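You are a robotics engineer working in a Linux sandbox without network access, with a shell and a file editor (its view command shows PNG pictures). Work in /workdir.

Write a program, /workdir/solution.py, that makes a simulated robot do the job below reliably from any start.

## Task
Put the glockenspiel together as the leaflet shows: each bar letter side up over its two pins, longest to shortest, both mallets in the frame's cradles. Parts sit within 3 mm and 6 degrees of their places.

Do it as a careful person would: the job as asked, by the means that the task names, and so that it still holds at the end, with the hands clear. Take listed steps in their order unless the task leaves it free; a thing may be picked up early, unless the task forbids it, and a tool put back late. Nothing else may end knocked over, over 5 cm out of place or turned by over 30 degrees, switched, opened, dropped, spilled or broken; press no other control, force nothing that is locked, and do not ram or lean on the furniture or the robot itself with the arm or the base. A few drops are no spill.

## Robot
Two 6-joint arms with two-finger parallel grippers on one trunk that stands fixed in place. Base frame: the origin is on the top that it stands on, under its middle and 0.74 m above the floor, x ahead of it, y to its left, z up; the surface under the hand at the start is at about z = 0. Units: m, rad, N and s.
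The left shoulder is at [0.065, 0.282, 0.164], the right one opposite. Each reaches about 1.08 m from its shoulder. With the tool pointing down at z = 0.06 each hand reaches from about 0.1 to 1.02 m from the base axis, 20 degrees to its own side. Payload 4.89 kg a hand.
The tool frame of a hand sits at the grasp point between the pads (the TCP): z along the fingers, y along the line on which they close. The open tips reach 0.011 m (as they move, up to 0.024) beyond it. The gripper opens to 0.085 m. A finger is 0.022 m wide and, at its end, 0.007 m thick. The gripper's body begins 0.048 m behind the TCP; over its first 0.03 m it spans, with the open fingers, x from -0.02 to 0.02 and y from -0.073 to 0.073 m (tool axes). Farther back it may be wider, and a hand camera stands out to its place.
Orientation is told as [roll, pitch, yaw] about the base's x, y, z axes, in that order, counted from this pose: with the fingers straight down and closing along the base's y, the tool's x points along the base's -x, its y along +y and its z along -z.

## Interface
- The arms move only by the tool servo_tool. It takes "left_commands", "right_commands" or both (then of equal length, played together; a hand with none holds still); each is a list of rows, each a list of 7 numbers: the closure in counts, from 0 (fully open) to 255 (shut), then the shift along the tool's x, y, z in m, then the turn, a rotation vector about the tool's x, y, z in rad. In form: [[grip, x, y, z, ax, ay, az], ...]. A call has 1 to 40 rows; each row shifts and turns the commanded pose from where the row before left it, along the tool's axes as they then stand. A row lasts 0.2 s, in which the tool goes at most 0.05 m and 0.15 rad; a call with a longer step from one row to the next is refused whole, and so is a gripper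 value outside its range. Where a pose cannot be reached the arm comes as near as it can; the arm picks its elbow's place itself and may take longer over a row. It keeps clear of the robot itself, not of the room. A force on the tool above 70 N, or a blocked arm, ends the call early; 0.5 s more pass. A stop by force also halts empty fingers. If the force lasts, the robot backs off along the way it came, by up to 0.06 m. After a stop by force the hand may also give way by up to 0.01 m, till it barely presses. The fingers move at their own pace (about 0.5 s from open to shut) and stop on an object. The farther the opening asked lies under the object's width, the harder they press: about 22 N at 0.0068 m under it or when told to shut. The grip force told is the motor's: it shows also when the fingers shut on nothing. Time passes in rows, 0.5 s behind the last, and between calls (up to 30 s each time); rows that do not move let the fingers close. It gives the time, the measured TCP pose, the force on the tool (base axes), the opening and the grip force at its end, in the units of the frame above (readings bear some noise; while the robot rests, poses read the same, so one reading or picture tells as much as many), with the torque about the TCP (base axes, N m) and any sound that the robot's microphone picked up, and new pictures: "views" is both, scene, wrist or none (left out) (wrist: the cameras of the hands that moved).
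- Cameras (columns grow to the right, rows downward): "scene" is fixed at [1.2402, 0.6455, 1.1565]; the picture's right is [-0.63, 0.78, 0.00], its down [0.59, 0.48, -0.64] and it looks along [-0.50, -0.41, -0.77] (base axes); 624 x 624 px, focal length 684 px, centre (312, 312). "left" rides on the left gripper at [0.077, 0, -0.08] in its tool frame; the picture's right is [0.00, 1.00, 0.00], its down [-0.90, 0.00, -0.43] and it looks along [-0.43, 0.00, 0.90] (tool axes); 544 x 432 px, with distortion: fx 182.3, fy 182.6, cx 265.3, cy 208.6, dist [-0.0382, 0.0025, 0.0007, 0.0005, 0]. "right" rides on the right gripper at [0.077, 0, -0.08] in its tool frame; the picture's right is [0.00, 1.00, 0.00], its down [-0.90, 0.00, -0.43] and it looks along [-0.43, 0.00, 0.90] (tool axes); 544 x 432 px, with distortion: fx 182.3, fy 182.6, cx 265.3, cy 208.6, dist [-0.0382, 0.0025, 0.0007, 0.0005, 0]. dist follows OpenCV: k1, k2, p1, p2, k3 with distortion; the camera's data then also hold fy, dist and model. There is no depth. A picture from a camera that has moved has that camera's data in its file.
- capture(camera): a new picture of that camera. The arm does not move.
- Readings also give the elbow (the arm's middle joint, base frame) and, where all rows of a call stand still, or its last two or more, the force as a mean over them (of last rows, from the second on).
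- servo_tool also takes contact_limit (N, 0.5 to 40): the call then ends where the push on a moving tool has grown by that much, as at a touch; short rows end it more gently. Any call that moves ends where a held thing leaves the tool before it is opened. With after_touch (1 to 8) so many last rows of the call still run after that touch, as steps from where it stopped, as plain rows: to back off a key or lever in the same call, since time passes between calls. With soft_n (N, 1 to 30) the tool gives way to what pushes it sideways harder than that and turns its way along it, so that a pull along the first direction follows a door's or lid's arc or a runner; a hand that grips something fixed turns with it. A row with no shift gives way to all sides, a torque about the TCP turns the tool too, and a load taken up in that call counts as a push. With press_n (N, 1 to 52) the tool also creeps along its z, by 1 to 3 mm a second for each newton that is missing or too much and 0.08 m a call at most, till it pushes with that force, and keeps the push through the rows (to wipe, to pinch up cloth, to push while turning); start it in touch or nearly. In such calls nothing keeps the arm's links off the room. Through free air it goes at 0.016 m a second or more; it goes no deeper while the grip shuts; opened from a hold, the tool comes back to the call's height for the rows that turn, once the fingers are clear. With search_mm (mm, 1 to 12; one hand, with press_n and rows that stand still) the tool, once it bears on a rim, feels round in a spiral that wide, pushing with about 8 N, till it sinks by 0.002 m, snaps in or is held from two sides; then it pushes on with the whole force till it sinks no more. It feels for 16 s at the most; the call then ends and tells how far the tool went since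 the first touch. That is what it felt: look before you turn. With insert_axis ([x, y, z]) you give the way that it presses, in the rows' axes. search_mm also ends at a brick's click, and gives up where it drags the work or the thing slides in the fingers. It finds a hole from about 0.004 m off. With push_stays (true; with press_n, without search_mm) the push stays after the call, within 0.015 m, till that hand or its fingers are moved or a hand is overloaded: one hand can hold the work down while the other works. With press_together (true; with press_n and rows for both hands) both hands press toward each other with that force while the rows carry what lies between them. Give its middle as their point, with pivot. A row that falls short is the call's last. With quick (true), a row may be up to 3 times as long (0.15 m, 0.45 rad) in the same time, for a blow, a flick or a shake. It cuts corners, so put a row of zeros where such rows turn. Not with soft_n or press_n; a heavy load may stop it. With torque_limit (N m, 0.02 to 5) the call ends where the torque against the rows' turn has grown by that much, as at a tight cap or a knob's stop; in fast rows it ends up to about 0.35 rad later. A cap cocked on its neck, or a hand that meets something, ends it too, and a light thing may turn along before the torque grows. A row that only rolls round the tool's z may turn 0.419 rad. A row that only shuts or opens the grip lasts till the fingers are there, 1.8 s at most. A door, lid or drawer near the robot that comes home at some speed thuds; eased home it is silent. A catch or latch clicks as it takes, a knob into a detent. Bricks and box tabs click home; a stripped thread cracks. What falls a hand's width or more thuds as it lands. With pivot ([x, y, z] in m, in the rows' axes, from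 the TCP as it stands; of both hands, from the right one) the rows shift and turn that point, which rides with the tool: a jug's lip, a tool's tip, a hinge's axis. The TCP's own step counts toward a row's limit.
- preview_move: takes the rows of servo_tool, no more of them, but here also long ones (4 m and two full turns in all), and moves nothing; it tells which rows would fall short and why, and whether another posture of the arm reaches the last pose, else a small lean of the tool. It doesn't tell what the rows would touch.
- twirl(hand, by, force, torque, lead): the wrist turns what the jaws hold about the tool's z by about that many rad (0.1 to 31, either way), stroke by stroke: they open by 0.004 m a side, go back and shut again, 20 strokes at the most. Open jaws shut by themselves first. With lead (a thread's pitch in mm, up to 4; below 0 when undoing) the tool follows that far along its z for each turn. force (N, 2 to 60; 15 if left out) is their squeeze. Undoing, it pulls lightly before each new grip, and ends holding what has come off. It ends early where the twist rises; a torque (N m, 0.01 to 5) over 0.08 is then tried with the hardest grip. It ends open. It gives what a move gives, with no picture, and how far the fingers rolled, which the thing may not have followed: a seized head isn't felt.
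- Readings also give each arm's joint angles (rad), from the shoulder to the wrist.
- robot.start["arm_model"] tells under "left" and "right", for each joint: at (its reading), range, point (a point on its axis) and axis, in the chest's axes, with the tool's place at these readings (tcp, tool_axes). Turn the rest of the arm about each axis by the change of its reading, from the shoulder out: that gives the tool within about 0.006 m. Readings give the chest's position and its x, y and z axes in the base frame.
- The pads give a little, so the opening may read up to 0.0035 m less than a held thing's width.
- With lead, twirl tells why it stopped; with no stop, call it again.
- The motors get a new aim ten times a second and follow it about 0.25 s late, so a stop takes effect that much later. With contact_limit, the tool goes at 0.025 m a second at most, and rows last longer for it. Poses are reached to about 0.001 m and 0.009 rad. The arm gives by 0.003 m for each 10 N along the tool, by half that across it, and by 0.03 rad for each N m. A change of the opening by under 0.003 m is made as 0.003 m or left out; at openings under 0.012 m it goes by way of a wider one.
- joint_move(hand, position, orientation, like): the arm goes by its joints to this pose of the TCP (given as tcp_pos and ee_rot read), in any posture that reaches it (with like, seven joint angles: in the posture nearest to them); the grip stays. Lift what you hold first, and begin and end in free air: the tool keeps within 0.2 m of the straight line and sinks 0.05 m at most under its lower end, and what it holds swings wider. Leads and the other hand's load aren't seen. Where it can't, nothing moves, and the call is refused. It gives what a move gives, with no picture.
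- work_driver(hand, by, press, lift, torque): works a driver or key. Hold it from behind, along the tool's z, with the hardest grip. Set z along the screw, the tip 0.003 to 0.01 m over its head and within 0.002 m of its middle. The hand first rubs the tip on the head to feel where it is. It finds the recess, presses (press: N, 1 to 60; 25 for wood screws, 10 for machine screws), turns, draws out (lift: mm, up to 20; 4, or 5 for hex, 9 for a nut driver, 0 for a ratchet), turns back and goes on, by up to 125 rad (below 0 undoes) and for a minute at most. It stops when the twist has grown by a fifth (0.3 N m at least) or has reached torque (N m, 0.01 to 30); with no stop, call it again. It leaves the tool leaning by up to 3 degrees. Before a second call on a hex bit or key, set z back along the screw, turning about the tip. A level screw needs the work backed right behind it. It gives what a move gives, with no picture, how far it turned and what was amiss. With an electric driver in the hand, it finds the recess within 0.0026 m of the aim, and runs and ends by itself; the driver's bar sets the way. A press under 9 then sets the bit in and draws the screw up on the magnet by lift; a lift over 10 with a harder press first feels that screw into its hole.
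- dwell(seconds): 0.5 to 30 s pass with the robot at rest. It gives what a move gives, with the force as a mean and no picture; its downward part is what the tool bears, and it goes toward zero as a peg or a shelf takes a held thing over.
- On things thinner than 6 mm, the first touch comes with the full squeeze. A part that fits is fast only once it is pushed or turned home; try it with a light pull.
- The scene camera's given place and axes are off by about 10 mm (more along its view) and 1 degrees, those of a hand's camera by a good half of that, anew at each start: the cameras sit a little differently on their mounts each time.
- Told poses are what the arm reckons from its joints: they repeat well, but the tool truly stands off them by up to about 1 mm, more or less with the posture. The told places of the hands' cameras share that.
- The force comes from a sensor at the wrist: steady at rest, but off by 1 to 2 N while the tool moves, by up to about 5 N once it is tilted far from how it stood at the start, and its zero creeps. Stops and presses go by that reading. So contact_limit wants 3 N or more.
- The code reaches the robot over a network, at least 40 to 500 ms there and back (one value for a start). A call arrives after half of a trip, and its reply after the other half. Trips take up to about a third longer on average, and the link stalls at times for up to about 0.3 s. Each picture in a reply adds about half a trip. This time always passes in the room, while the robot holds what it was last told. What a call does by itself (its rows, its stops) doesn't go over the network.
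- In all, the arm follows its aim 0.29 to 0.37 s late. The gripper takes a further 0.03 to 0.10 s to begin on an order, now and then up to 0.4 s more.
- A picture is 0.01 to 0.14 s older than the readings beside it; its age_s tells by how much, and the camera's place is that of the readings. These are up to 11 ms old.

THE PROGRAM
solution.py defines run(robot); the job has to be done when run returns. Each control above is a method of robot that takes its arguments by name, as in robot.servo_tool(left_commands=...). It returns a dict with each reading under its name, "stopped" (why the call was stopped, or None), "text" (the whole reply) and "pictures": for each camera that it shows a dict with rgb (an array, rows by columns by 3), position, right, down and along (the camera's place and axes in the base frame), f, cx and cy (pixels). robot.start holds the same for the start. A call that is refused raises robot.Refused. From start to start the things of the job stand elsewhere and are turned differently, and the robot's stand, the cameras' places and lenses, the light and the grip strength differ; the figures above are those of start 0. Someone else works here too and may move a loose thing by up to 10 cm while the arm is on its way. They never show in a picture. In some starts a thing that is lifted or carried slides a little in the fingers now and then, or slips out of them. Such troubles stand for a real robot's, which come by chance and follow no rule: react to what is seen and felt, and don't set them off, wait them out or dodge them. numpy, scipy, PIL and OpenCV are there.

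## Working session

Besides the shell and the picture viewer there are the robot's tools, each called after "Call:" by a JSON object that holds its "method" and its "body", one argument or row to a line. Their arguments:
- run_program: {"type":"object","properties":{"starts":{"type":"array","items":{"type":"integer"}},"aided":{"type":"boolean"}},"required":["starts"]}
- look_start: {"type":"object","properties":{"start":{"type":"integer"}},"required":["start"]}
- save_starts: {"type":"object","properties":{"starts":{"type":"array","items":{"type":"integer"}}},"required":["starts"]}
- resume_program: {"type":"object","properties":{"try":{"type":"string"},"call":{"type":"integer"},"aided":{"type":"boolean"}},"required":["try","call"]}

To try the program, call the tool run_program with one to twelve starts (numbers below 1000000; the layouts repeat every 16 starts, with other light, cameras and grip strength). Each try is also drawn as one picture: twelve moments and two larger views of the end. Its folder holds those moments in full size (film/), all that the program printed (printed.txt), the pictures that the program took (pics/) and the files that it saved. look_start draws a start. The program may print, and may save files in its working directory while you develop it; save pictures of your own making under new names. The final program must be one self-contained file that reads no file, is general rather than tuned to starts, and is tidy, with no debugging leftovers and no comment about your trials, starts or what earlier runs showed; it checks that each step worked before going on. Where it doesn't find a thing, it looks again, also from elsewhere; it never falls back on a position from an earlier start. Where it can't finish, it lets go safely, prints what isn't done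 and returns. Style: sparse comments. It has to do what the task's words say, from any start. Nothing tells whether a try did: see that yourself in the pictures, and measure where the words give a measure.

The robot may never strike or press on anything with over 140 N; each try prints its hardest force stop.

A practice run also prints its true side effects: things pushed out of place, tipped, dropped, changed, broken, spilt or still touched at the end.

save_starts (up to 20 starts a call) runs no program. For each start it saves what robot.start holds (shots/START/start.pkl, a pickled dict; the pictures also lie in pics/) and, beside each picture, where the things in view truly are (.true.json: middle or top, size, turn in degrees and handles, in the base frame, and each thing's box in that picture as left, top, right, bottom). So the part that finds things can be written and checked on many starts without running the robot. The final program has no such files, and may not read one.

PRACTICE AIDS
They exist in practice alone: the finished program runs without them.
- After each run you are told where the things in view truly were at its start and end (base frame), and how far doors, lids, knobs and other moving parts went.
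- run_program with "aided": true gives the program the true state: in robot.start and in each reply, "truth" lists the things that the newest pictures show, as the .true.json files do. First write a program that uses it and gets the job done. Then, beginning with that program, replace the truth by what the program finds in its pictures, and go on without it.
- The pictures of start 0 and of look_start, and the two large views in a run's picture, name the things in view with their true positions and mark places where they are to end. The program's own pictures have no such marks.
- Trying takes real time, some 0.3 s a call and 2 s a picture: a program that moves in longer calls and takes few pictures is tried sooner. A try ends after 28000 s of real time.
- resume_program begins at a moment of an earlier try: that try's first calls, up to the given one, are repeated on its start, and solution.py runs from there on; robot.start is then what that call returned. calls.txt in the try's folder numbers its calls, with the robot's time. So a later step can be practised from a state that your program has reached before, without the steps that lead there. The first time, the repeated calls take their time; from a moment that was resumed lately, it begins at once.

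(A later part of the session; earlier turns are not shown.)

```bash
cd /workdir; cat src/b_wthings.py src/c_hand.py
```

```text
# ---------------------------------------------------------------- the things

class Frame:
    groups = ('felt', 'pin', 'cradle')
    faintest = 0.025

    def __init__(self):
        self.pose = None
        self.pins = np.array([[side * HOLE_AT * length, BAR_PITCH * (k - 6), 0]
                              for k, length in enumerate(BAR_LENGTHS) for side in (-1, 1)])
        self.felts = [Box(motion(side * 0.0359, 0, FELT_TOP - 0.001, rz=side * 0.059), np.array([0.005, 0.2003, 0.001]))
                      for side in (-1, 1)]
        self.cradles = []
        for x, y in product(CRADLE_X, (-CRADLE_Y, CRADLE_Y)):
            self.cradles += placed(motion(x, y), [
                span((-0.009, 0.009), (-0.005, 0.005), (0.0095, CRADLE_FLOOR)),
                span((-0.009, -0.0045), (-0.005, 0.005), (CRADLE_FLOOR, CRADLE_TOP)),
                span((0.0045, 0.009), (-0.005, 0.005), (CRADLE_FLOOR, CRADLE_TOP))])
        self.wood = [Box(felt.pose @ motion(z=-FELT_TOP / 2), np.array([0.006, 0.2, FELT_TOP / 2 - 0.001]))
                     for felt in self.felts]
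        self.wood += [span((-0.059, 0.133), (-0.212, -0.2), (0, 0.04)), span((-0.036, 0.133), (0.2, 0.212), (0, 0.04)),
                      span((0.08, 0.133), (-0.2, 0.2), (0, 0.0095))]
        self.boxes = self.felts + self.cradles + self.wood + [
            Box(motion(x, y, PIN_TOP - 0.01), np.array([PIN_RADIUS, PIN_RADIUS, 0.01])) for x, y, _ in self.pins]

    @staticmethod
    def stencil(x, y):
        off = np.abs(np.abs(x) - 0.0359 + 0.059 * y)
        felts = (np.abs(y) < 0.2) * ((off < 0.005) - 1.0 * (off > 0.008) * (off < 0.016))
        return felts - 4.0 * (np.abs(np.abs(y) - 0.208) < 0.005) * (off < 0.005)

    def marks(self, eye):
        marks = joined([part for box in self.felts for part in silhouette(box, eye, 0.004, 'felt')]
                       + [part for box in self.cradles for part in silhouette(box, eye, 0.003, 'cradle')])
        unseen = blocked(self.wood, eye, marks.points)
        for gap in (0.0003, 0.002):
            unseen |= blocked(self.felts + self.cradles, eye, marks.points + gap * marks.normals, through=True)
        parts = [chosen(marks, ~unseen)]
        pins = self.pins[np.linalg.norm((self.pins - eye)[:, :2], axis=1) > 0.03]
        sideways = unit(np.cross([0, 0, 1], pins - eye))
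        for height, normals in product((0.049, 0.0525, 0.0545, 0.0565), (sideways, -sideways)):
            parts.append(marks_of(pins + [0, 0, height] + PIN_RADIUS * normals, (0, 0, 1), normals, PIN_RADIUS, 'pin'))
        return joined(parts)

    @staticmethod
    def unlike(strips, inner):
        light = strips.mean(-1) / 255
        return light - light.min(1, keepdims=True)


class Part:
    """Seat is its place in the frame, pose where it was measured, lead where to look, source where it first lay."""
    faintest = 0.015
    unlike = staticmethod(unlike_colour)
    pose = lead = source = None
    tries = setbacks = 0

    def guises(self):
        return [self]

    def core(self, pose):
        """Its boxes at that pose, less a margin for what it only touches."""
        return [Box(pose @ box.pose, box.half - 0.0025) for box in self.boxes]


class Bar(Part):
    """Its x runs along it toward the top of its letter, its z out of the lettered face."""
    groups = ('side', 'end', 'hole', 'other hole')
    depths = (0.013, 0.009, 0.005, 0.0035)
    entered, tip_floor = 0.0148, FELT_TOP + BAR_HEIGHT + 0.0005
    leeway = (0.003, 0.003, 0.005)

    def __init__(self, slot):
        self.paint, self.colour = list(PAINTS)[slot % 7], None
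        self.name = f"{'long' if slot < 7 else 'short'} {self.paint} bar"
        self.half = np.array([BAR_LENGTHS[slot], BAR_WIDTH, BAR_HEIGHT]) / 2
        self.hole = HOLE_AT * BAR_LENGTHS[slot]
        self.holes = self.bearings = np.array([(side * self.hole, 0, self.half[2]) for side in (-1, 1)])
        self.boxes = [Box(np.eye(4), self.half)]
        self.seat = motion(0, BAR_PITCH * (slot - 6), FELT_TOP + self.half[2], rz=np.pi)
        self.ink = np.pad([[cell == '#' for cell in row.split()[slot % 7]] for row in LETTERS], 1).astype(float)
        self.ink *= -1 if self.paint in ('orange', 'yellow') else 1

    def guises(self):
        return [self] if self.colour is None else [self, TumbledBar(self)]

    @staticmethod
    def handle(pose):
        """The middle of the face that lies uppermost, and the bar's width across it."""
        quarter = max(range(4), key=lambda k: (pose @ motion(rx=k * np.pi / 2))[2, 2])
        width, height = (BAR_HEIGHT, BAR_WIDTH) if quarter % 2 else (BAR_WIDTH, BAR_HEIGHT)
        return pose @ motion(rx=quarter * np.pi / 2) @ motion(z=height / 2), width

    def marks(self, eye):
        length, width, top = self.half * (1, 1, np.sign(eye[2]))
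        along = np.arange(0.010, length - 0.002, 0.004)
        parts = []
        for side, name in ((1, 'hole'), (-1, 'other hole')):
            parts += [
                marks_of([(x, side * width, top) for x in (*along, *-along)], (1, 0, 0), (0, side, 0), 0.0035, 'side'),
                marks_of([(side * length, y, top) for y in np.linspace(-0.008, 0.008, 7)], (0, 1, 0), (side, 0, 0),
                         0.0035, 'end'),
                marks_of([side * self.hole, 0, top] + HOLE_RADIUS * SPOKES, np.cross(SPOKES, (0, 0, 1)), -SPOKES,
                         0.0035, name)]
        return joined(parts)

    def colours(self, view, pose):
        """Colours at spots spread over the face that the view shows."""
        top = self.half[2] * np.sign(carry(inverse(pose), view.eye)[2])
        spots = carry(pose, list(product(np.linspace(-0.9, 0.9, 14) * self.half[0], (-0.007, 0.007), [top])))
        return view.at(view.rgb, spots[view.shows(spots)])

    def painted(self, colours):
        if len(colours) < 8:
            return False
        hue, saturation, _ = cv2.cvtColor(vivid(colours)[None, None] / 255, cv2.COLOR_RGB2HSV)[0, 0]
        first, full, last_full, last = PAINTS[self.paint]
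        return saturation > 0.12 and (hue - (first + full) / 2) % 360 < (last + last_full - first - full) / 2

    def credit(self, view, pose, support):
        """How well a fit bears this bar out, from 0 to 1."""
        if support['side'][1] < 16 or not self.painted(self.colours(view, pose)):
            return 0.0
        holes = sorted(min(support[name][0] / 12, 1) for name in ('hole', 'other hole'))
        return (share(support, 'side') + min(support['end'][0] / 12, 1) + 1.3 * holes[0] + 0.7 * holes[1]) / 4

    def guesses(self, view, pitch=0.0):
        """Poses that pairs of dark spots with this paint between them suggest, the likeliest first."""
        spots, depth = view.dark_spots()
        rays = (spots - view.eye) / (view.eye[2] - spots[:, 2:])
        i, j = np.triu_indices(len(spots), 1)
        rise, run = 2 * self.hole * np.sin(pitch), 2 * self.hole * np.cos(pitch)
        spread, skew = (rays[i] - rays[j])[:, :2], rise * rays[j, :2]
        square, mixed = (spread ** 2).sum(1), (spread * skew).sum(1)
        drop = (mixed + np.sqrt(np.abs(mixed ** 2 - square * ((skew ** 2).sum(1) - run ** 2)))) / square
        first, second = view.eye + rays[i] * drop[:, None], view.eye + rays[j] * (drop + rise)[:, None]
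        found = []
        for n in np.flatnonzero(np.abs((first + second)[:, 2] / 2 - 0.03) < 0.05):
            pose = motion(*(first[n] + second[n]) / 2, rz=np.arctan2(*(first[n] - second[n])[1::-1]))
            pose = pose @ motion(ry=-pitch) @ motion(z=-self.half[2])
            colours = self.colours(view, pose)
            if self.painted(colours):
                mottle = np.linalg.norm(colours - np.median(colours, 0), axis=1).mean() / (colours.mean() + 10)
                found.append((min(depth[i[n]], depth[j[n]], 0.5) / (mottle + 0.1), pose))
        return [pose for _, pose in sorted(found, key=lambda entry: -entry[0])]

    def starts(self, views):
        """Guesses for a bar that may lie any way."""
        return [guess @ motion(rx=roll) for view in views for pitch in np.arange(-3, 4) * 0.16
                for guess in self.guesses(view, pitch)[:2] for roll in (0, -0.5, 0.5)]

    def lettering(self, view, pose):
        """How well the view shows the letter where this pose has it, from -1 to 1."""
        steps = np.arange(3, -4, -1)
        cells = carry(pose, list(product(steps * 0.0028 - 0.0003, steps * 0.0025, [self.half[2]])))
        shown = view.shows(cells)
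        if shown.sum() < 30 or unit(carry(inverse(pose), view.eye))[2] < 0.25:
            return 0.0
        light, ink = np.log(view.at(view.rgb, cells[shown]).mean(1) + 10), self.ink.ravel()[shown]
        return np.mean((light - light.mean()) * (ink - ink.mean())) / np.hypot(light.std(), 0.03) / ink.std()

    def oriented(self, views, pose):
        """Of the four poses with the same outline, the one that agrees with the letter or the blank face seen."""
        twins = [pose @ motion(rx=roll) @ motion(rz=turn) for roll, turn in product((0, np.pi), repeat=2)]
        scores = [max(self.lettering(view, twin) for view in views) for twin in twins]
        note('    letter', np.round(scores, 2))  # dev
        if max(scores) > 0.45:
            return twins[np.argmax(scores)]
        return min(twins, key=lambda twin: max(unit(carry(inverse(twin), view.eye))[2] for view in views))

    def choose(self, views, rated, seat):
        return self.oriented(views, rated[0][1])


class TumbledBar(Part):
    """A bar told by its silhouette and its known colour, for when it lies so steeply that its holes hardly show."""
    groups = ('side',)

    def __init__(self, bar):
        self.box, self.colour = bar.boxes[0], bar.colour

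    def marks(self, eye):
        return joined(silhouette(self.box, eye, 0.004, 'side'))

    def likeness(self, colours):
        return np.exp(-((unit(colours) - unit(self.colour)) ** 2).sum(-1) / 0.15 ** 2)

    def credit(self, view, pose, support):
        spine = carry(pose, np.linspace(-0.95, 0.95, 30)[:, None] * (self.box.half[0], 0, 0))
        spine = spine[view.shows(spine)]
        if len(spine) < 24 or abs(pose[2, 2]) > 0.95:
            return 0.0
        return share(support, 'side') * min(self.likeness(vivid(view.at(view.rgb, spine))) / 0.6, 1)

    def starts(self, views):
        """Guesses from the lumps of space that have the bar's colour in all views."""
        steps = np.arange(-0.21, 0.21, 0.003)
        grid = np.stack(np.meshgrid(steps, steps, np.arange(0, 0.08, 0.003)), -1) + np.r_[views[0].tool[:2, 3], 0]
        alike = np.array([view.at(self.likeness(view.rgb), grid) for view in views])
        likely = np.median(alike, 0) > 0.1
        shown = np.array([view.shows(grid[likely]) for view in views])
        hull = np.zeros(likely.shape)
        hull[likely] = np.where(shown, alike[:, likely], 1).min(0) * (shown.sum(0) > 1)
        found = []
        for level in (0.1, 0.25, 0.45, 0.7):
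            lumps = label(hull > level, np.ones((3, 3, 3)))[0]
            for lump in np.flatnonzero(np.bincount(lumps.ravel()) > 30)[1:]:
                points = grid[lumps == lump]
                centre = points.mean(0)
                axis = np.linalg.eigh(np.cov(points.T))[1][:, -1]
                along = (points - centre) @ axis
                if 1.2 < np.ptp(along) / self.box.half[0] < 2.5:
                    pose = motion(*centre, rz=np.arctan2(axis[1], axis[0])) @ motion(ry=-np.arcsin(axis[2]))
                    found += [pose @ motion((along.min() + along.max()) / 2, rx=roll) for roll in np.arange(4) * 0.8]
        return found


class Mallet(Part):
    """Its x runs along the shaft toward the head."""
    groups, paint = ('head', 'shaft'), 'red'
    depths = (0.017, 0.011, 0.0055)
    entered, tip_floor = 0.006, 0.012
    bearings, leeway = np.array([[HEAD_AT, 0, 0]]), (0.0022, 0.0035, 0.0042)
    boxes = [span((-MALLET_HALF, HEAD_AT), *[(-SHAFT_RADIUS, SHAFT_RADIUS)] * 2),
             Box(motion(HEAD_AT), np.full(3, HEAD_RADIUS))]

    def __init__(self, cradle):
        self.name = f"{('inner', 'outer')[cradle]} mallet"
        self.seat = motion(CRADLE_X[cradle], 0, CRADLE_FLOOR + SHAFT_RADIUS, rz=(cradle - 0.5) * np.pi)

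    @staticmethod
    def handle(pose):
        """The top of the shaft where the mallet balances, and its width."""
        return pose @ motion(0.025, 0, SHAFT_RADIUS), 2 * SHAFT_RADIUS

    @staticmethod
    def stencil(x, y):
        off = np.hypot(x, y)
        return (off < 0.009) - 1.5 * (off > 0.016) * (off < 0.022)

    @staticmethod
    def marks(eye):
        sight = np.array([HEAD_AT, 0, 0]) - eye
        lean, sight = min(HEAD_RADIUS / np.linalg.norm(sight), 0.9), unit(sight)
        sideways = unit(np.cross(sight, (1, 0, 0)))
        spokes = SPOKES @ np.array([sideways, np.cross(sight, sideways), sight])
        spokes = spokes[(spokes[:, 0] > 0) | (np.abs(spokes @ sideways) > 0.5)]
        normals = spokes * np.sqrt(1 - lean ** 2) - sight * lean
        parts = [marks_of([HEAD_AT, 0, 0] + HEAD_RADIUS * normals, np.cross(spokes, sight), normals, 0.003, 'head')]
        axis = np.arange(-0.11, 0.082, 0.005)[:, None] * [1, 0, 0]
        return joined(parts + [marks_of(axis + SHAFT_RADIUS * normal, (1, 0, 0), normal, 0.002, 'shaft')
                               for normal in (sideways, -sideways)])

    def credit(self, view, pose, support):
        inner = carry(pose, [HEAD_AT, 0, 0] + 0.006 * SPOKES)
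        if support['shaft'][1] < 16 or support['head'][1] < 8 or view.at(view.paint(self.paint), inner).mean() < 0.7:
            return 0.0
        return 0.72 * share(support, 'head') + 0.28 * min(share(support, 'shaft') / 0.8, 1)

    def heads(self, view):
        discs = match_stencil(view, view.paint(self.paint), self.stencil, 0.024, np.r_[view.eye[:2], 0.03],
                              min(1.5 * view.eye[2], 0.45), [0], 6)
        return [disc[:3, 3] for disc in discs]

    @staticmethod
    def from_head(views, head, pitches):
        """The pose with this head in which the views best show a pale stick running out of it."""
        angles = list(product(np.radians(np.arange(0, 360, 0.75)), pitches))
        axes = Rotation.from_euler('ZY', angles).as_matrix()
        lines = np.array([[(x - HEAD_AT, y, 0) for x in np.arange(-0.11, 0.085, 0.005)] for y in (-0.006, 0, 0.006)])
        points = head + np.einsum('nij,abj->anbi', axes, lines)
        score = 0
        for view in views:
            left, middle, right = view.at(view.rgb, points)
            contrast = np.minimum(np.minimum(unlike_colour(left, middle), unlike_colour(right, middle)), 0.12)
            warm = (middle[..., 0] > 1.1 * middle[..., 2]) & (middle[..., 1] > 0.55 * middle[..., 0])
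            mottle = np.minimum(unlike_colour(middle, np.median(middle, 1, keepdims=True)), 0.4)
            score = score + ((contrast * warm - 1.5 * mottle + 0.1) * view.shows(points[1])).mean(1)
        return pose_of(head, axes[np.argmax(score - 9 * (points[1, :, 0, 2] < -0.005))]) @ motion(-HEAD_AT)

    def guesses(self, view):
        return [self.from_head([view], head, [0]) for head in self.heads(view)]

    def starts(self, views):
        """Guesses from red discs on which two views agree."""
        rays = [(view.eye, unit(head - view.eye)) for view in views for head in self.heads(view)]
        heads = []
        for (eye, ray), (other_eye, other_ray) in combinations(rays, 2):
            near, far = np.linalg.lstsq(np.column_stack([ray, -other_ray]), other_eye - eye, rcond=None)[0]
            head, other = eye + near * ray, other_eye + far * other_ray
            if np.linalg.norm(head - other) < 0.003 and 0 < head[2] < 0.09:
                if all(np.linalg.norm(head - known) > 0.006 for known in heads):
                    heads.append((head + other) / 2)
        return [self.from_head(views, head, np.arange(-0.3, 0.31, 0.03)) for head in heads]

    @staticmethod
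    def choose(views, rated, seat):
        """Pale on pale wood, the shaft is easily mistaken: rather a level mallet, and one that points the right way."""
        _, pose = max(rated, key=lambda entry: entry[0] + 0.1 * (abs(entry[1][2, 0]) < 0.03)
                      + 0.3 * (entry[1][:3, 0] @ seat[:3, 0] > 0))
        return levelled(pose) @ motion(ry=-np.arcsin(pose[2, 0]))


# ---------------------------------------------------------------- the hands

DOWN = pose_of(axes=np.diag([-1.0, 1.0, -1.0]))
FULL_OPENING = 0.0852
WRIST_INSET = 0.134


def pointing_down(x, y, z, yaw=0.0):
    return motion(x, y, z, rz=yaw) @ DOWN


def yaw_of(tool):
    return heading(tool @ DOWN)


def told_camera(picture):
    axes = Rotation.from_matrix(np.column_stack([picture['right'], picture['down'], picture['along']]))
    return pose_of(picture['position'], axes.as_matrix())


class Hand:
    def __init__(self, robot, side):
        self.robot, self.side, self.sign = robot, side, 1 if side == 'left' else -1
        self.base = np.array(robot.start['arm_model'][side]['point'][0][:2])
        self.read(robot.start)
        self.aim, self.grip = self.tool, 0
        self.told_mount = self.mount = inverse(self.tool) @ told_camera(robot.start['pictures'][side])

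    def read(self, reply):
        axes = Rotation.from_euler('xyz', reply[f'{self.side}_ee_rot']).as_matrix()
        self.tool = pose_of(reply[f'{self.side}_tcp_pos'], axes) @ DOWN
        self.opening = reply[f'{self.side}_gripper_width']

    def play(self, steps, **options):
        rows = [[self.grip, *map(float, step)] for step in steps]
        reply = self.robot.servo_tool(**{f'{self.side}_commands': rows}, views='none', **options)
        self.read(reply)
        return reply['stopped'] is None

    def move(self, *poses, pace=0.04, **options):
        """Goes straight from pose to pose and tells whether it got there."""
        steps = []
        for start, end in zip((self.aim, *poses), poses):
            way = motion_between(start, end)
            count = int(np.ceil(max(np.linalg.norm(way[:3]) / pace, np.linalg.norm(way[3:]) / 0.14) - 1e-3))
            stations = [start @ motion(*way * k / max(count, 1)) for k in range(count + 1)]
            steps += map(motion_between, stations, stations[1:])
        steps.append(np.zeros(6))
        free = all(self.play(steps[k:k + 40], **options) for k in range(0, len(steps), 40))
        off = motion_between(poses[-1], self.tool)
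        arrived = free and np.linalg.norm(off[:3]) < 0.003 and np.linalg.norm(off[3:]) < 0.03
        if free and not arrived: note('   SHORT', np.round(off * 1000, 1), np.round(poses[-1][:3, 3], 3))  # dev
        self.aim = poses[-1] @ motion(*0.3 * off) if arrived else self.tool
        return arrived

    def rise(self, height, pace=0.01):
        return self.move(motion(z=height) @ self.aim, pace=pace)

    def swing(self, pose):
        """How far outward the shoulder turns when the tool points straight down at that place."""
        ahead, out = (pose[:2, 3] - self.base) * (1, self.sign)
        return np.arctan2(out, ahead) + np.arcsin(min(WRIST_INSET / np.hypot(ahead, out), 1))

    def set_opening(self, width):
        """Takes effect with the next move."""
        self.grip = int(np.clip(round((FULL_OPENING - width) / FULL_OPENING * 255), 0, 255))

    def open_to(self, width):
        self.set_opening(width)
        self.play(np.zeros((3, 6)))

    def holds(self):
        return self.grip == 255 and self.opening > 0.003

    def look(self):
        picture = self.robot.capture(camera=self.side)['pictures'][self.side]
        axes = (told_camera(picture) @ inverse(self.told_mount))[:3, :3]
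        return View(picture, pose_of(self.tool[:3, 3], axes), self.mount, self.opening)


def solve_mount(mount, sightings):
    """The camera's true place on the hand, from bars on their board that were fitted in several views."""
    bars = list(dict.fromkeys(bar for _, bar, _ in sightings))
    views = list(dict.fromkeys(view for view, _, _ in sightings))
    seen = [view.project(carry(pose, bar.holes)) for view, bar, pose in sightings]
    first = {bar: motion(*pose[:2, 3], BOARD_BAR_Z, rz=heading(pose)) for _, bar, pose in reversed(sightings)}

    def errors(x):
        for view in views:
            view.remount(mount @ motion(*x[:6]))
        poses = {bar: first[bar] @ motion(*step[:3], rz=step[3]) for bar, step in zip(bars, x[6:].reshape(-1, 4))}
        gaps = [view.project(carry(poses[bar], bar.holes)) - pixels for (view, bar, _), pixels in zip(sightings, seen)]
        return np.r_[np.ravel(gaps), x[:6] / 0.1, x[8::4] / 0.002]

    rough = least_squares(errors, np.zeros(6 + 4 * len(bars)), loss='soft_l1', f_scale=0.5, x_scale=0.001)
    fine = least_squares(errors, rough.x, loss='cauchy', f_scale=0.3, x_scale=0.001)
    error = np.median(np.abs(errors(fine.x)[:4 * len(sightings)]))
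    note('mount', np.round(fine.x[:6] * 1000, 1), len(sightings), round(error, 3), np.round(fine.x[8::4] * 1000, 1))  # dev
    return mount @ motion(*fine.x[:6]), error
```

```bash
cd /workdir; cat src/d_job.py
```

```text
# ---------------------------------------------------------------- the job

CLEAR_Z, CRUISE_Z, YAW_LIMIT, MOST_TRIES = 0.09, 0.11, 2.3, 12
TABLE = span((-1, 1), (-1, 1), (-0.1, 0))
# Places to search from, as x, y outward, z and yaw of the tool.
LOOKOUTS = [(0.46, 0.30, 0.25, 0), (0.50, 0.05, 0.25, 0), (0.48, 0.35, 0.2, 1.57), (0.55, 0.15, 0.2, -1.57),
            (0.38, 0.35, 0.3, 0)]

# How far a fit may stray from its guess, along and about the thing's own axes.
FAR_SLACK = (0.01, 0.01, 0.01, 0.02, 0.03, 0.1)
NEAR_SLACK = (0.005, 0.005, 0.002, 0.02, 0.03, 0.05)
SEATED_SLACK = (0.003, 0.003, 0.001, 0.01, 0.01, 0.03)
LOOSE_SLACK = (0.01, 0.01, 0.01, 0.2, 0.1, 0.1)
HELD_SLACK = (0.005, 0.002, 0.002, 0.005, 0.1, 0.02)
FRAME_SLACK = (0.01, 0.01, 0.002, 0.005, 0.005, 0.05)
ARM_SLACK = (0.001, 0.001, 0.001, 0.005, 0.005, 0.005)
KNOWN_FRAME_SLACK = (0.003, 0.003, 0.0004, 0.001, 0.002, 0.01)
WIDE_REACHES = (6, 4, 3, 2, 1.5, 1.5)

GRASP_SHIFTS = (0, 0.012, -0.012, 0.024, -0.024)
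DRAGS = list(product((0, 0.05, -0.05, 0.09, -0.09), (0.018, -0.018, 0.009, -0.009, 0)))
Grasp = namedtuple('Grasp', 'tool way_out depth width opening clear')


class Unfinished(Exception):
    pass


class Slipped(Exception):
    pass


def turned_like(pose, other):
    """The pose, end for end if that brings it nearer to the other's heading."""
    return pose if pose[:3, 0] @ other[:3, 0] >= 0 else pose @ motion(rz=np.pi)


def squared(held):
    """A part's pose in the hand once the pads have centred it and turned it to lie along them."""
    across = held[:3, np.abs(held[1, :3]).argmax()]
    return motion(y=-held[1, 3]) @ turned(held, np.cross(across, (0, np.sign(across[1]), 0)))


def rated_fits(views, part, guesses, slack, reaches=(4, 3, 2, 1.5)):
    """Fits of the guesses as (credit, pose), the best first; the credit is that of the two best views."""
    rated = []
    for guess in guesses:
        fit = fit_outline(views, part, guess, slack, reaches)
        singles = [fit_outline([view], part, fit.pose, ARM_SLACK, (1.5,)) for view in views] if views[1:] else [fit]
        credits = [part.credit(view, pose, support) for view, (pose, [support]) in zip(views, singles)]
        rated.append((np.mean(sorted(credits)[-2:]), fit.pose))
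    return sorted(rated, key=lambda entry: -entry[0])


def candidates(view, part):
    """Where one picture seems to show the part lying about level, as (credit, pose)."""
    rated = rated_fits([view], part, part.guesses(view)[:5], FAR_SLACK, (3, 2, 1.5))
    return [(credit, pose) for credit, pose in rated if credit > 0.6 and -0.012 < pose[2, 3] < 0.085]


def bars_on_boards(view, bars):
    rated = [(credit, pose, bar) for bar in bars for credit, pose in candidates(view, bar)
             if abs(pose[2, 3] - BOARD_BAR_Z) < 0.016 and np.linalg.norm((pose[:3, 3] - view.eye)[:2]) < 0.3]
    found = {}
    for credit, pose, bar in sorted(rated, key=lambda entry: -entry[0]):
        if credit > 0.8 and bar not in found and all(apart(pose, other) > 0.025 for other in found.values()):
            found[bar] = turned_like(pose, motion(rz=-np.pi / 2))
    return found


def board_under(poses):
    """The plate and the two rails that carry a row of bars."""
    middle = motion(*np.mean([pose[:2, 3] for pose in poses], 0), rz=np.median([heading(pose) for pose in poses]))
    row = [motion_between(middle, pose)[1] for pose in poses]
    length = min(row) - 0.025, max(row) + 0.025
    rails = [span((side * 0.029, side * 0.039), length, (0, 0.02)) for side in (-1, 1)]
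    return placed(middle, rails + [span((-0.092, 0.092), length, (0, 0.008))])


def tool_at(top, width, along, depth, lean, tilt=(0, 0, 0)):
    """The tool's pose with the fingertips depth under a part's top; it leans along the part and tilts in base axes."""
    tips = top @ motion(along, 0, 0.011 * abs(np.sin(lean)) - depth, ry=lean)
    return turned(tips, tilt) @ motion(z=tip_reach(width), rx=np.pi)


class Job:
    def __init__(self, robot):
        self.hands = self.right, self.left = Hand(robot, 'right'), Hand(robot, 'left')
        self.frame = Frame()
        self.bars = [Bar(slot) for slot in range(len(BAR_LENGTHS))]
        self.mallets = [Mallet(0), Mallet(1)]
        self.parts = self.bars + self.mallets
        self.home, self.boards = [], []

    # ---- getting about

    def middle(self):
        return (0.42, 0.03) if self.frame.pose is None else self.frame.pose[:2, 3]

    def hand_for(self, pose):
        for hand in self.hands:
            if apart(hand.tool, pose) < 0.15:
                return hand
        return self.left if pose[1, 3] > self.middle()[1] + 0.03 else self.right

    def route(self, start, goal):
        """Up, forward of the leaflet, across and down. Coming from the side, the hand turns before the frame."""
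        turn = yaw_of(goal) - yaw_of(start)
        if apart(start, goal) < 0.045 and abs(turn) < 0.3:
            return [goal]
        front, middle = self.middle()
        ends = [raised(pose, CRUISE_Z) for pose in (start, goal)]
        first, last = (motion(max(front - pose[0, 3], 0)) @ pose for pose in ends)
        way, outside = (last - first)[:3, 3], abs(first[1, 3] - middle) - 0.25
        if 0 < outside < abs(way[1]):
            way = way * outside / abs(way[1])
        halfway = motion(*way / 2) @ turned(first, (0, 0, turn / 2))
        return [ends[0], first, halfway, pose_of(first[:3, 3] + way, last[:3, :3]), last, ends[1], goal]

    def park(self, hand):
        """High up rather than far out, where the shoulder would swing into the leaflet."""
        goal = pointing_down(0.48, 0.32 * hand.sign, 0.5)
        if apart(hand.aim, goal) > 0.02:
            hand.move(*self.route(hand.aim, goal))

    def other(self, hand):
        return self.right if hand is self.left else self.left

    def travel(self, hand, goal):
        self.park(self.other(hand))
        return hand.move(*self.route(hand.aim, goal))

    def look_from(self, hand, goal):
        self.travel(hand, goal)
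        return hand.look()

    def other_parts(self, but):
        return [box for part in self.parts if part is not but and part.pose is not None
                for box in placed(part.pose, part.boxes)]

    def obstacles(self, but):
        return [TABLE] + self.boards + placed(self.frame.pose, self.frame.boxes) + self.other_parts(but)

    # ---- the cameras and the frame

    def calibrate(self, hand):
        """Finds the bars on the hand's side and, from several views of them, how its camera sits."""
        for x, y, z, yaw in LOOKOUTS:
            view = self.look_from(hand, pointing_down(x, y * hand.sign, z, yaw))
            found = {bar: pose for bar, pose in bars_on_boards(view, self.bars).items() if pose[1, 3] * hand.sign > 0.1}
            if len(found) < 3:
                continue
            views, sightings = [view], [(view, bar, pose) for bar, pose in found.items()]
            x, y, _ = np.median([pose[:3, 3] for pose in found.values()], 0)
            for ahead, inward, yaw in ((0, 0.12, hand.sign), (0.03, 0.09, 0), (0, 0.09, -hand.sign)):
                goal = pointing_down(min(x + ahead, 0.5), y - inward * hand.sign, CRUISE_Z, yaw * np.pi / 2)
                views.append(self.look_from(hand, goal))
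                sightings += [(views[-1], bar, pose) for bar, pose in bars_on_boards(views[-1], found).items()
                              if apart(pose, found[bar]) < 0.035]
            mount, error = solve_mount(hand.mount, sightings)
            if error < 0.3 and len(sightings) >= 10:
                hand.mount = mount
                for view in views:
                    view.remount(mount)
                    for bar, pose in bars_on_boards(view, self.bars).items():
                        on_board = pose[1, 3] * hand.sign > 0.1 and abs(pose[2, 3] - BOARD_BAR_Z) < 0.005
                        if on_board and (bar in found or bar.pose is None):
                            bar.pose = bar.lead = bar.source = levelled(pose)
                self.boards += board_under([found[bar] if bar.source is None else bar.source for bar in found])
                return
        raise Unfinished(f'the {hand.side} hand finds no bars to set its camera by')

    def set_frame(self, pose):
        self.frame.pose = motion(*pose[:2, 3], rz=heading(pose))
        for part in self.home:
            part.pose = self.frame.pose @ part.seat

    def frame_guesses(self, view):
        """From the dark felts while they show, and from the bars that already lie on them."""
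        guesses = match_stencil(view, view.darkness(), self.frame.stencil, 0.22, np.r_[0.44, view.eye[1], FELT_TOP],
                                0.22, np.radians(np.arange(-40, 41, 2)), 4)
        for bar in self.bars:
            if bar in self.home:
                guesses += [turned_like(pose, bar.seat) @ inverse(bar.seat) for _, pose in candidates(view, bar)[:1]]
        return [motion(*pose[:2, 3], rz=heading(pose)) for pose in guesses]

    def find_frame(self):
        for x, y in ((0.5, self.middle()[1]), (0.5, 0.14), (0.5, -0.08), (0.56, 0.25), (0.56, -0.2)):
            view = self.look_from(self.hand_for(motion(x, y, 0.1)), pointing_down(x, y, 0.22))
            fits = [fit_outline([view], self.frame, guess, FRAME_SLACK,
                                hiding=[box for part in self.home for box in placed(guess @ part.seat, part.boxes)])
                    for guess in self.frame_guesses(view)]
            note('frame', [(np.round(f.pose[:3, 3], 4).tolist(), round(heading(f.pose), 3), f.support) for f in fits][:3])  # dev
            fits = [fit for fit in fits if share(fit.support[0], 'cradle') > 0.6 and share(fit.support[0], 'felt', 'pin') > 0.5]
            if fits:
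                self.set_frame(max(fits, key=lambda fit: share(fit.support[0], *self.frame.groups)).pose)
                return view
        raise Unfinished('the frame is not to be found')

    def refit_frame(self, view, hiding):
        """Corrects the frame's pose from a close view and tells whether the frame is still there."""
        fit = fit_outline([view], self.frame, self.frame.pose, KNOWN_FRAME_SLACK, hiding=hiding)
        note('  refit', np.round(motion_between(self.frame.pose, fit.pose) * 1000, 1), fit.support)  # dev
        if share(fit.support[0], 'felt', 'pin') < 0.48:
            return False
        self.set_frame(fit.pose)
        return True

    # ---- finding a part

    def glance(self, bar):
        """Measures a bar that still lies level and letter up where it was; gives the hand that is then over it."""
        hand = self.hand_for(bar.pose)
        grasp = self.plan_grasp(hand, bar, bar.pose)
        hand.set_opening(BAR_WIDTH + 0.014)
        view = self.look_from(hand, raised(grasp.tool, max(bar.pose[2, 3] + 0.062, CLEAR_Z)))
        credit, pose = rated_fits([view], bar, [bar.pose], NEAR_SLACK, WIDE_REACHES)[0]
        note('  glance', round(credit, 2), np.round(motion_between(bar.pose, pose) * 1000, 1))  # dev
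        if credit < 0.8 or pose[2, 2] < np.cos(0.06):
            return None
        bar.pose, bar.colour = bar.oriented([view], levelled(pose)), vivid(bar.colours(view, pose))
        return hand if bar.pose[2, 2] > 0 else None

    def survey(self, part, lead):
        """Looks at a place from three sides for the part, however it lies; gives the hand that found it."""
        hand = self.hand_for(lead)
        hand.set_opening(FULL_OPENING)
        x, y = np.clip(lead[:2, 3], (0.37, -0.42), (0.7, 0.42))
        yaws = sorted((-np.pi / 2, 0, np.pi / 2), reverse=yaw_of(hand.aim) > 0)
        views = [self.look_from(hand, pointing_down(x, y, 0.13, yaw)) for yaw in yaws]
        for guise in part.guises():
            rated = [(credit, pose) for credit, pose in rated_fits(views, guise, guise.starts(views), LOOSE_SLACK)
                     if credit > 0.75 and self.possible(part, pose)]
            note('  survey', part.name, [(round(c, 2), np.round(p[:3, 3], 4).tolist(), round(heading(p), 3), round(p[2, 0], 3), round(p[2, 1], 2)) for c, p in rated[:3]])  # dev
            if rated:
                part.pose = part.choose(views, rated, self.frame.pose @ part.seat)
                return hand
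        return None

    def possible(self, part, pose):
        """False where the part would be inside the table, the frame or a part that is home."""
        solid = [TABLE] + placed(self.frame.pose, self.frame.wood)
        return not collide(part.core(pose), solid + [box for other in self.home for box in other.core(other.pose)])

    def mistaken(self, part, pose):
        """Whether a glimpse of the part is really one of another part whose place is known."""
        return any(apart(pose, other.pose) < 0.025 and abs(pose[:3, 0] @ other.pose[:3, 0]) > 0.98
                   for other in self.parts if other.pose is not None and other.paint == part.paint)

    def leads(self, part):
        if part.lead is not None:
            yield part.lead
        for (x, y, z, yaw), hand in product(LOOKOUTS, self.hands):
            hand.set_opening(FULL_OPENING)
            view = self.look_from(hand, pointing_down(x, y * hand.sign, z, yaw))
            poses = [pose for _, pose in candidates(view, part) if not self.mistaken(part, pose)]
            note('  search', part.name, [np.round(p[:3, 3], 3).tolist() for p in poses])  # dev
            yield from poses[:1]
        yield from (self.frame.pose @ motion(0, y) for y in (-0.14, 0, 0.14))

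    def locate(self, part):
        """Measures the part from close by, searching for it if need be; gives the hand that is then over it."""
        if part in self.bars and part.pose is not None:
            hand = self.glance(part)
            if hand:
                return hand
            self.find_frame()
        part.pose = None
        return next(filter(None, (self.survey(part, lead) for lead in self.leads(part))), None)

    def astray(self, part, pose):
        """How far the pose is from the part's seat, as a multiple of what passes."""
        off = inverse(self.frame.pose @ part.seat) @ pose
        gaps = (carry(off, part.bearings) - part.bearings) / part.leeway
        note('  astray?', np.round(gaps, 2).tolist(), np.round(motion_between(np.eye(4), off)[3:], 3))  # dev
        return max(np.abs(gaps).max(), np.linalg.norm(motion_between(np.eye(4), off)[3:]) / 0.09)

    def is_home(self, part):
        if 1 < self.astray(part, part.pose) < 10:
            self.find_frame()
        return self.astray(part, part.pose) <= 1

    def inspect(self):
        """Looks the whole frame over and stops trusting what no longer seems to lie in its seat."""
        view = self.find_frame()
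        for part in list(self.home):
            credit, pose = rated_fits([view], part, [part.pose], SEATED_SLACK)[0]
            note('  inspect', part.name, round(credit, 2))  # dev
            if credit < 0.45 or self.astray(part, pose) > 1.5:
                self.home.remove(part)
                part.lead = part.pose
        for mallet in self.mallets:
            if mallet.lead is None:
                mallet.lead = next((pose for _, pose in candidates(view, mallet)), None)

    # ---- handling a part

    def plan_grasp(self, hand, part, pose):
        """The deepest hold for which the open fingers are clear of all that is known, else one that is not clear."""
        top, width = part.handle(pose)
        if abs(yaw_of(top @ motion(rx=np.pi))) > YAW_LIMIT:
            top = top @ motion(rz=np.pi)
        roll = np.arctan2(top[2, 1], top[2, 2])
        top = top @ motion(rx=np.clip(roll, -0.35, 0.35) - roll)
        # Leaning inward and away from the base keeps the shoulder off the leaflet and brings near places into reach.
        swing, radial = hand.swing(top), np.r_[top[:2, 3] - hand.base, 0]
        lean = np.clip(swing - 0.2, 0, 0.18) * -hand.sign * top[1, 0] * (part.setbacks % 2 == 0)
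        tilt = np.cross((0, 0, np.clip(max(swing - 0.35, 3 * (0.28 - np.linalg.norm(radial))), 0, 0.24)), unit(radial))
        obstacles, shifts = self.obstacles(part), np.roll(GRASP_SHIFTS, -part.setbacks)
        holds = [Grasp(tool_at(top, width, along, depth, lean, tilt), top[:3, 2], depth, width, width + room, True)
                 for depth, along, room in product(part.depths, shifts, (0.008,) if part.setbacks else (0.014, 0.008))]
        return next((hold for hold in holds if not collide(placed(hold.tool, gripper_boxes(hold.opening)), obstacles)),
                    holds[0]._replace(clear=False))

    def drag_clear(self, hand, bar):
        """Slides a bar that lies too close to something into the open, under the shut fingertips."""
        obstacles = self.obstacles(bar)
        for x, y in DRAGS:
            goal = bar.pose @ motion(x, y)
            if collide(bar.core(goal), obstacles) or not self.plan_grasp(hand, bar, goal).clear:
                continue
            for turn, aside in product((0, np.pi / 2), (0, 0.005, -0.005)):
                yaw = (heading(goal) + turn + np.pi / 2) % np.pi - np.pi / 2
                start, end = (pointing_down(*carry(pose, (0, aside, 0)) + (0, 0, bar.half[2] + tip_reach(0)), yaw)
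                              for pose in (bar.pose, goal))
                if not collide(placed(start, gripper_boxes(0)) + placed(end, gripper_boxes(0)), obstacles):
                    note('  drag', x, y, turn, aside)  # dev
                    hand.set_opening(0)
                    self.travel(hand, raised(start, CLEAR_Z))
                    hand.move(motion(z=-0.004) @ start, pace=0.004, contact_limit=4)
                    if apart(hand.tool, start) < 0.005:
                        hand.move(motion(*(end - start)[:3, 3]) @ hand.aim, pace=0.004, press_n=7)
                    hand.move(raised(hand.aim, CLEAR_Z), pace=0.01)
                    return True
        return False

    def pick(self, hand, part):
        """Lifts the part and gives its pose in the hand, or None if the fingers did not get it."""
        grasp = self.plan_grasp(hand, part, part.pose)
        note('  grasp', hand.side, grasp.depth, round(grasp.opening, 3), grasp.clear, np.round(motion_between(part.pose, grasp.tool)[0], 3))  # dev
        if not grasp.clear and part in self.bars and abs(part.pose[2, 2]) > 0.99 and self.drag_clear(hand, part):
            return None
        near = motion(*0.02 * grasp.way_out) @ grasp.tool
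        hand.set_opening(grasp.opening)
        if not self.travel(hand, raised(near, CLEAR_Z)):
            return None
        if not hand.move(near, grasp.tool, pace=0.005, contact_limit=5):
            note('  blocked', hand.tool[2, 3] - grasp.tool[2, 3])  # dev
            hand.rise(0.002)
        if apart(hand.aim, grasp.tool) < grasp.depth - 0.002:
            hand.open_to(0)
            if hand.holds() and abs(hand.opening - grasp.width) < 0.0035:
                held = squared(inverse(hand.tool) @ part.pose)
                hand.move(near, pace=0.01)
                return held
            hand.open_to(grasp.opening)
        hand.move(raised(motion(*0.01 * grasp.way_out) @ hand.aim, CLEAR_Z), pace=0.01)
        return None

    def bring(self, hand, goal):
        arrived = hand.holds() and self.travel(hand, goal)
        if not hand.holds():
            raise Slipped(hand.tool)
        return arrived

    def hand_over(self, giver, bar, held):
        """The other hand takes the bar a quarter turn nearer to its lettered face; gives that hand and its hold."""
        taker = self.other(giver)
        side = -np.sign(held[1, 2]) if abs(held[1, 2]) > 0.7 else giver.sign
        upright = pointing_down(0.55, 0, 0.18, side * np.pi / 2 - 1.1 * giver.sign)
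        hold = inverse(held @ pose_of(axes=np.round(held[:3, :3].T)))
        ready, offered = upright @ motion(0, 0.16 * side, -0.05) @ hold, upright @ motion(rx=0.9 * side) @ hold
        if self.bring(giver, ready) and giver.move(offered) and giver.holds():
            pose = giver.tool @ held
            top, width = bar.handle(pose)
            top = turned_like(top, motion(rz=np.pi))
            taken = carry(inverse(top) @ giver.tool, (0, 0, 0.015))[0]
            away = 1 if taken < 0 else -1
            tool = tool_at(top, width, taken + 0.033 * away, 0.010, 0.4 * away)
            above = tool @ motion(z=-0.05)
            taker.set_opening(width + 0.016)
            if taker.move(*self.route(taker.aim, above)) and taker.move(tool, pace=0.005, contact_limit=5):
                taker.open_to(0)
            note('  handover', taker.opening, np.round(motion_between(tool, taker.tool) * 1000, 1))  # dev
            if taker.holds():
                giver.open_to(giver.opening + 0.02)
                giver.move(offered @ motion(z=-0.07), ready)
                return taker, squared(inverse(taker.tool) @ pose)
            taker.open_to(width + 0.016)
            taker.move(above)
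        giver.move(ready)
        if giver.holds():
            raise Unfinished(f'the {bar.name} could not be turned over')
        raise Slipped(giver.tool)

    @staticmethod
    def refit_held(view, part, held):
        """Where the part is in the hand now; it may have slid."""
        pose = view.tool @ held
        credit, found = rated_fits([view], part, [pose], HELD_SLACK, (8,) + WIDE_REACHES)[0]
        if credit < 0.85:
            slides = product((-0.005, 0, 0.005), (0, -0.004, -0.008, -0.012), (-0.15, 0, 0.15))
            slid = rated_fits([view], part, [pose @ motion(x, 0, z, ry=pitch) for x, z, pitch in slides], HELD_SLACK)
            if slid[0][0] > credit + 0.08:
                credit, found = slid[0]
        note('  held', round(credit, 2), np.round(motion_between(pose, found) * 1000, 1))  # dev
        return inverse(view.tool) @ found if credit > 0.55 else held

    def at_seat(self, hand, part, held, lift, tip_floor):
        """The tool's pose with the part lift over its seat, or as much higher as keeps the fingertips off tip_floor."""
        tool = motion(z=lift) @ self.frame.pose @ part.seat @ inverse(held)
        return motion(z=max(tip_floor - lowest_tip(tool, hand.opening), 0)) @ tool

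    def place(self, hand, part, held):
        """Lines the part up over its seat by sight and lowers it in. If it will not go in, it is put back."""
        for _ in range(5):
            self.bring(hand, self.at_seat(hand, part, held, 0.026, PIN_TOP + 0.002))
            view = hand.look()
            held = self.refit_held(view, part, held)
            if not self.refit_frame(view, self.other_parts(part) + placed(view.tool @ held, part.boxes)):
                break
            above = self.at_seat(hand, part, held, 0.026, PIN_TOP + 0.002)
            if apart(above, hand.aim) > 0.003 or not self.bring(hand, above):
                continue
            touched = not hand.move(self.at_seat(hand, part, held, -0.003, part.tip_floor), pace=0.003, contact_limit=4)
            if not hand.holds():
                raise Slipped(hand.tool)
            seat = self.frame.pose @ part.seat
            if touched: note('  touch', round(((hand.tool @ held)[2, 3] - seat[2, 3]) * 1000, 1))  # dev
            if not touched or (hand.tool @ held)[2, 3] - seat[2, 3] < part.entered:
                hand.set_opening(hand.opening + 0.006)
                hand.rise(0.001 * touched)
                hand.move(raised(hand.aim, CLEAR_Z), pace=0.01)
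                part.pose = part.lead = seat
                return
        part.setbacks += 1
        self.set_down(hand, part, held)
        self.find_frame()

    def set_down(self, hand, part, held):
        """Lays the part where it first lay, or a bar on a vacated place that is nearer."""
        vacated = [bar.source for bar in self.home if part in self.bars and bar.source is not None]
        spot = min([part.source] + vacated, key=lambda pose: apart(pose, pointing_down(0.5, 0.3 * hand.sign, 0)))
        self.bring(hand, motion(z=0.03) @ spot @ inverse(held))
        self.let_go(hand)
        part.pose, part.lead = None, spot

    @staticmethod
    def let_go(hand):
        """Lowers what the hand holds until it is borne, then opens."""
        down = motion(z=-lowest_tip(hand.aim, hand.opening)) @ hand.aim
        hand.move(down, pace=0.003, contact_limit=4)
        hand.rise(0.001)
        hand.open_to(hand.opening + 0.008)
        hand.move(raised(motion(z=0.02) @ hand.aim, CLEAR_Z), pace=0.01)

    def transfer(self, hand, part):
        """One try at seating the part. One that lay awkwardly is only laid down the right way."""
        held = self.pick(hand, part)
        if held is None:
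            part.setbacks += 1
            return
        while held[2, 2] > -0.6:
            hand, held = self.hand_over(hand, part, held)
        if part.pose[2, 2] < 0.92 or abs(yaw_of(self.frame.pose @ part.seat @ inverse(held))) > YAW_LIMIT:
            self.set_down(hand, part, held)
        else:
            self.place(hand, part, held)

    def install(self, part):
        note(part.name)  # dev
        while hand := self.locate(part):
            part.lead = part.pose
            if self.is_home(part):
                self.home.append(part)
                return
            if part.source is None:
                part.source = part.pose
            if part.tries == MOST_TRIES:
                return
            part.tries += 1
            try:
                self.transfer(hand, part)
            except Slipped as slip:
                note('  LOST', hand.opening, slip.args[0][:3, 3])  # dev
                part.pose, part.lead = None, slip.args[0]

    def do(self):
        for hand in self.hands:
            self.calibrate(hand)
        for _ in range(3):
            self.inspect()
            missing = [part for part in self.parts if part not in self.home]
            for part in missing:
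                self.install(part)
            if not missing:
                return

    def withdraw(self):
        for hand in self.hands:
            if hand.holds():
                self.let_go(hand)
        for hand in self.hands:
            self.park(hand)


def run(robot):
    job = Job(robot)
    try:
        job.do()
    except (Unfinished, robot.Refused) as reason:
        print(f'Stopped: {reason}')
    finally:
        job.withdraw()
    missing = [part.name for part in job.parts if part not in job.home]
    print(f"Not in place: {', '.join(missing)}." if missing else 'The glockenspiel is together.')
```

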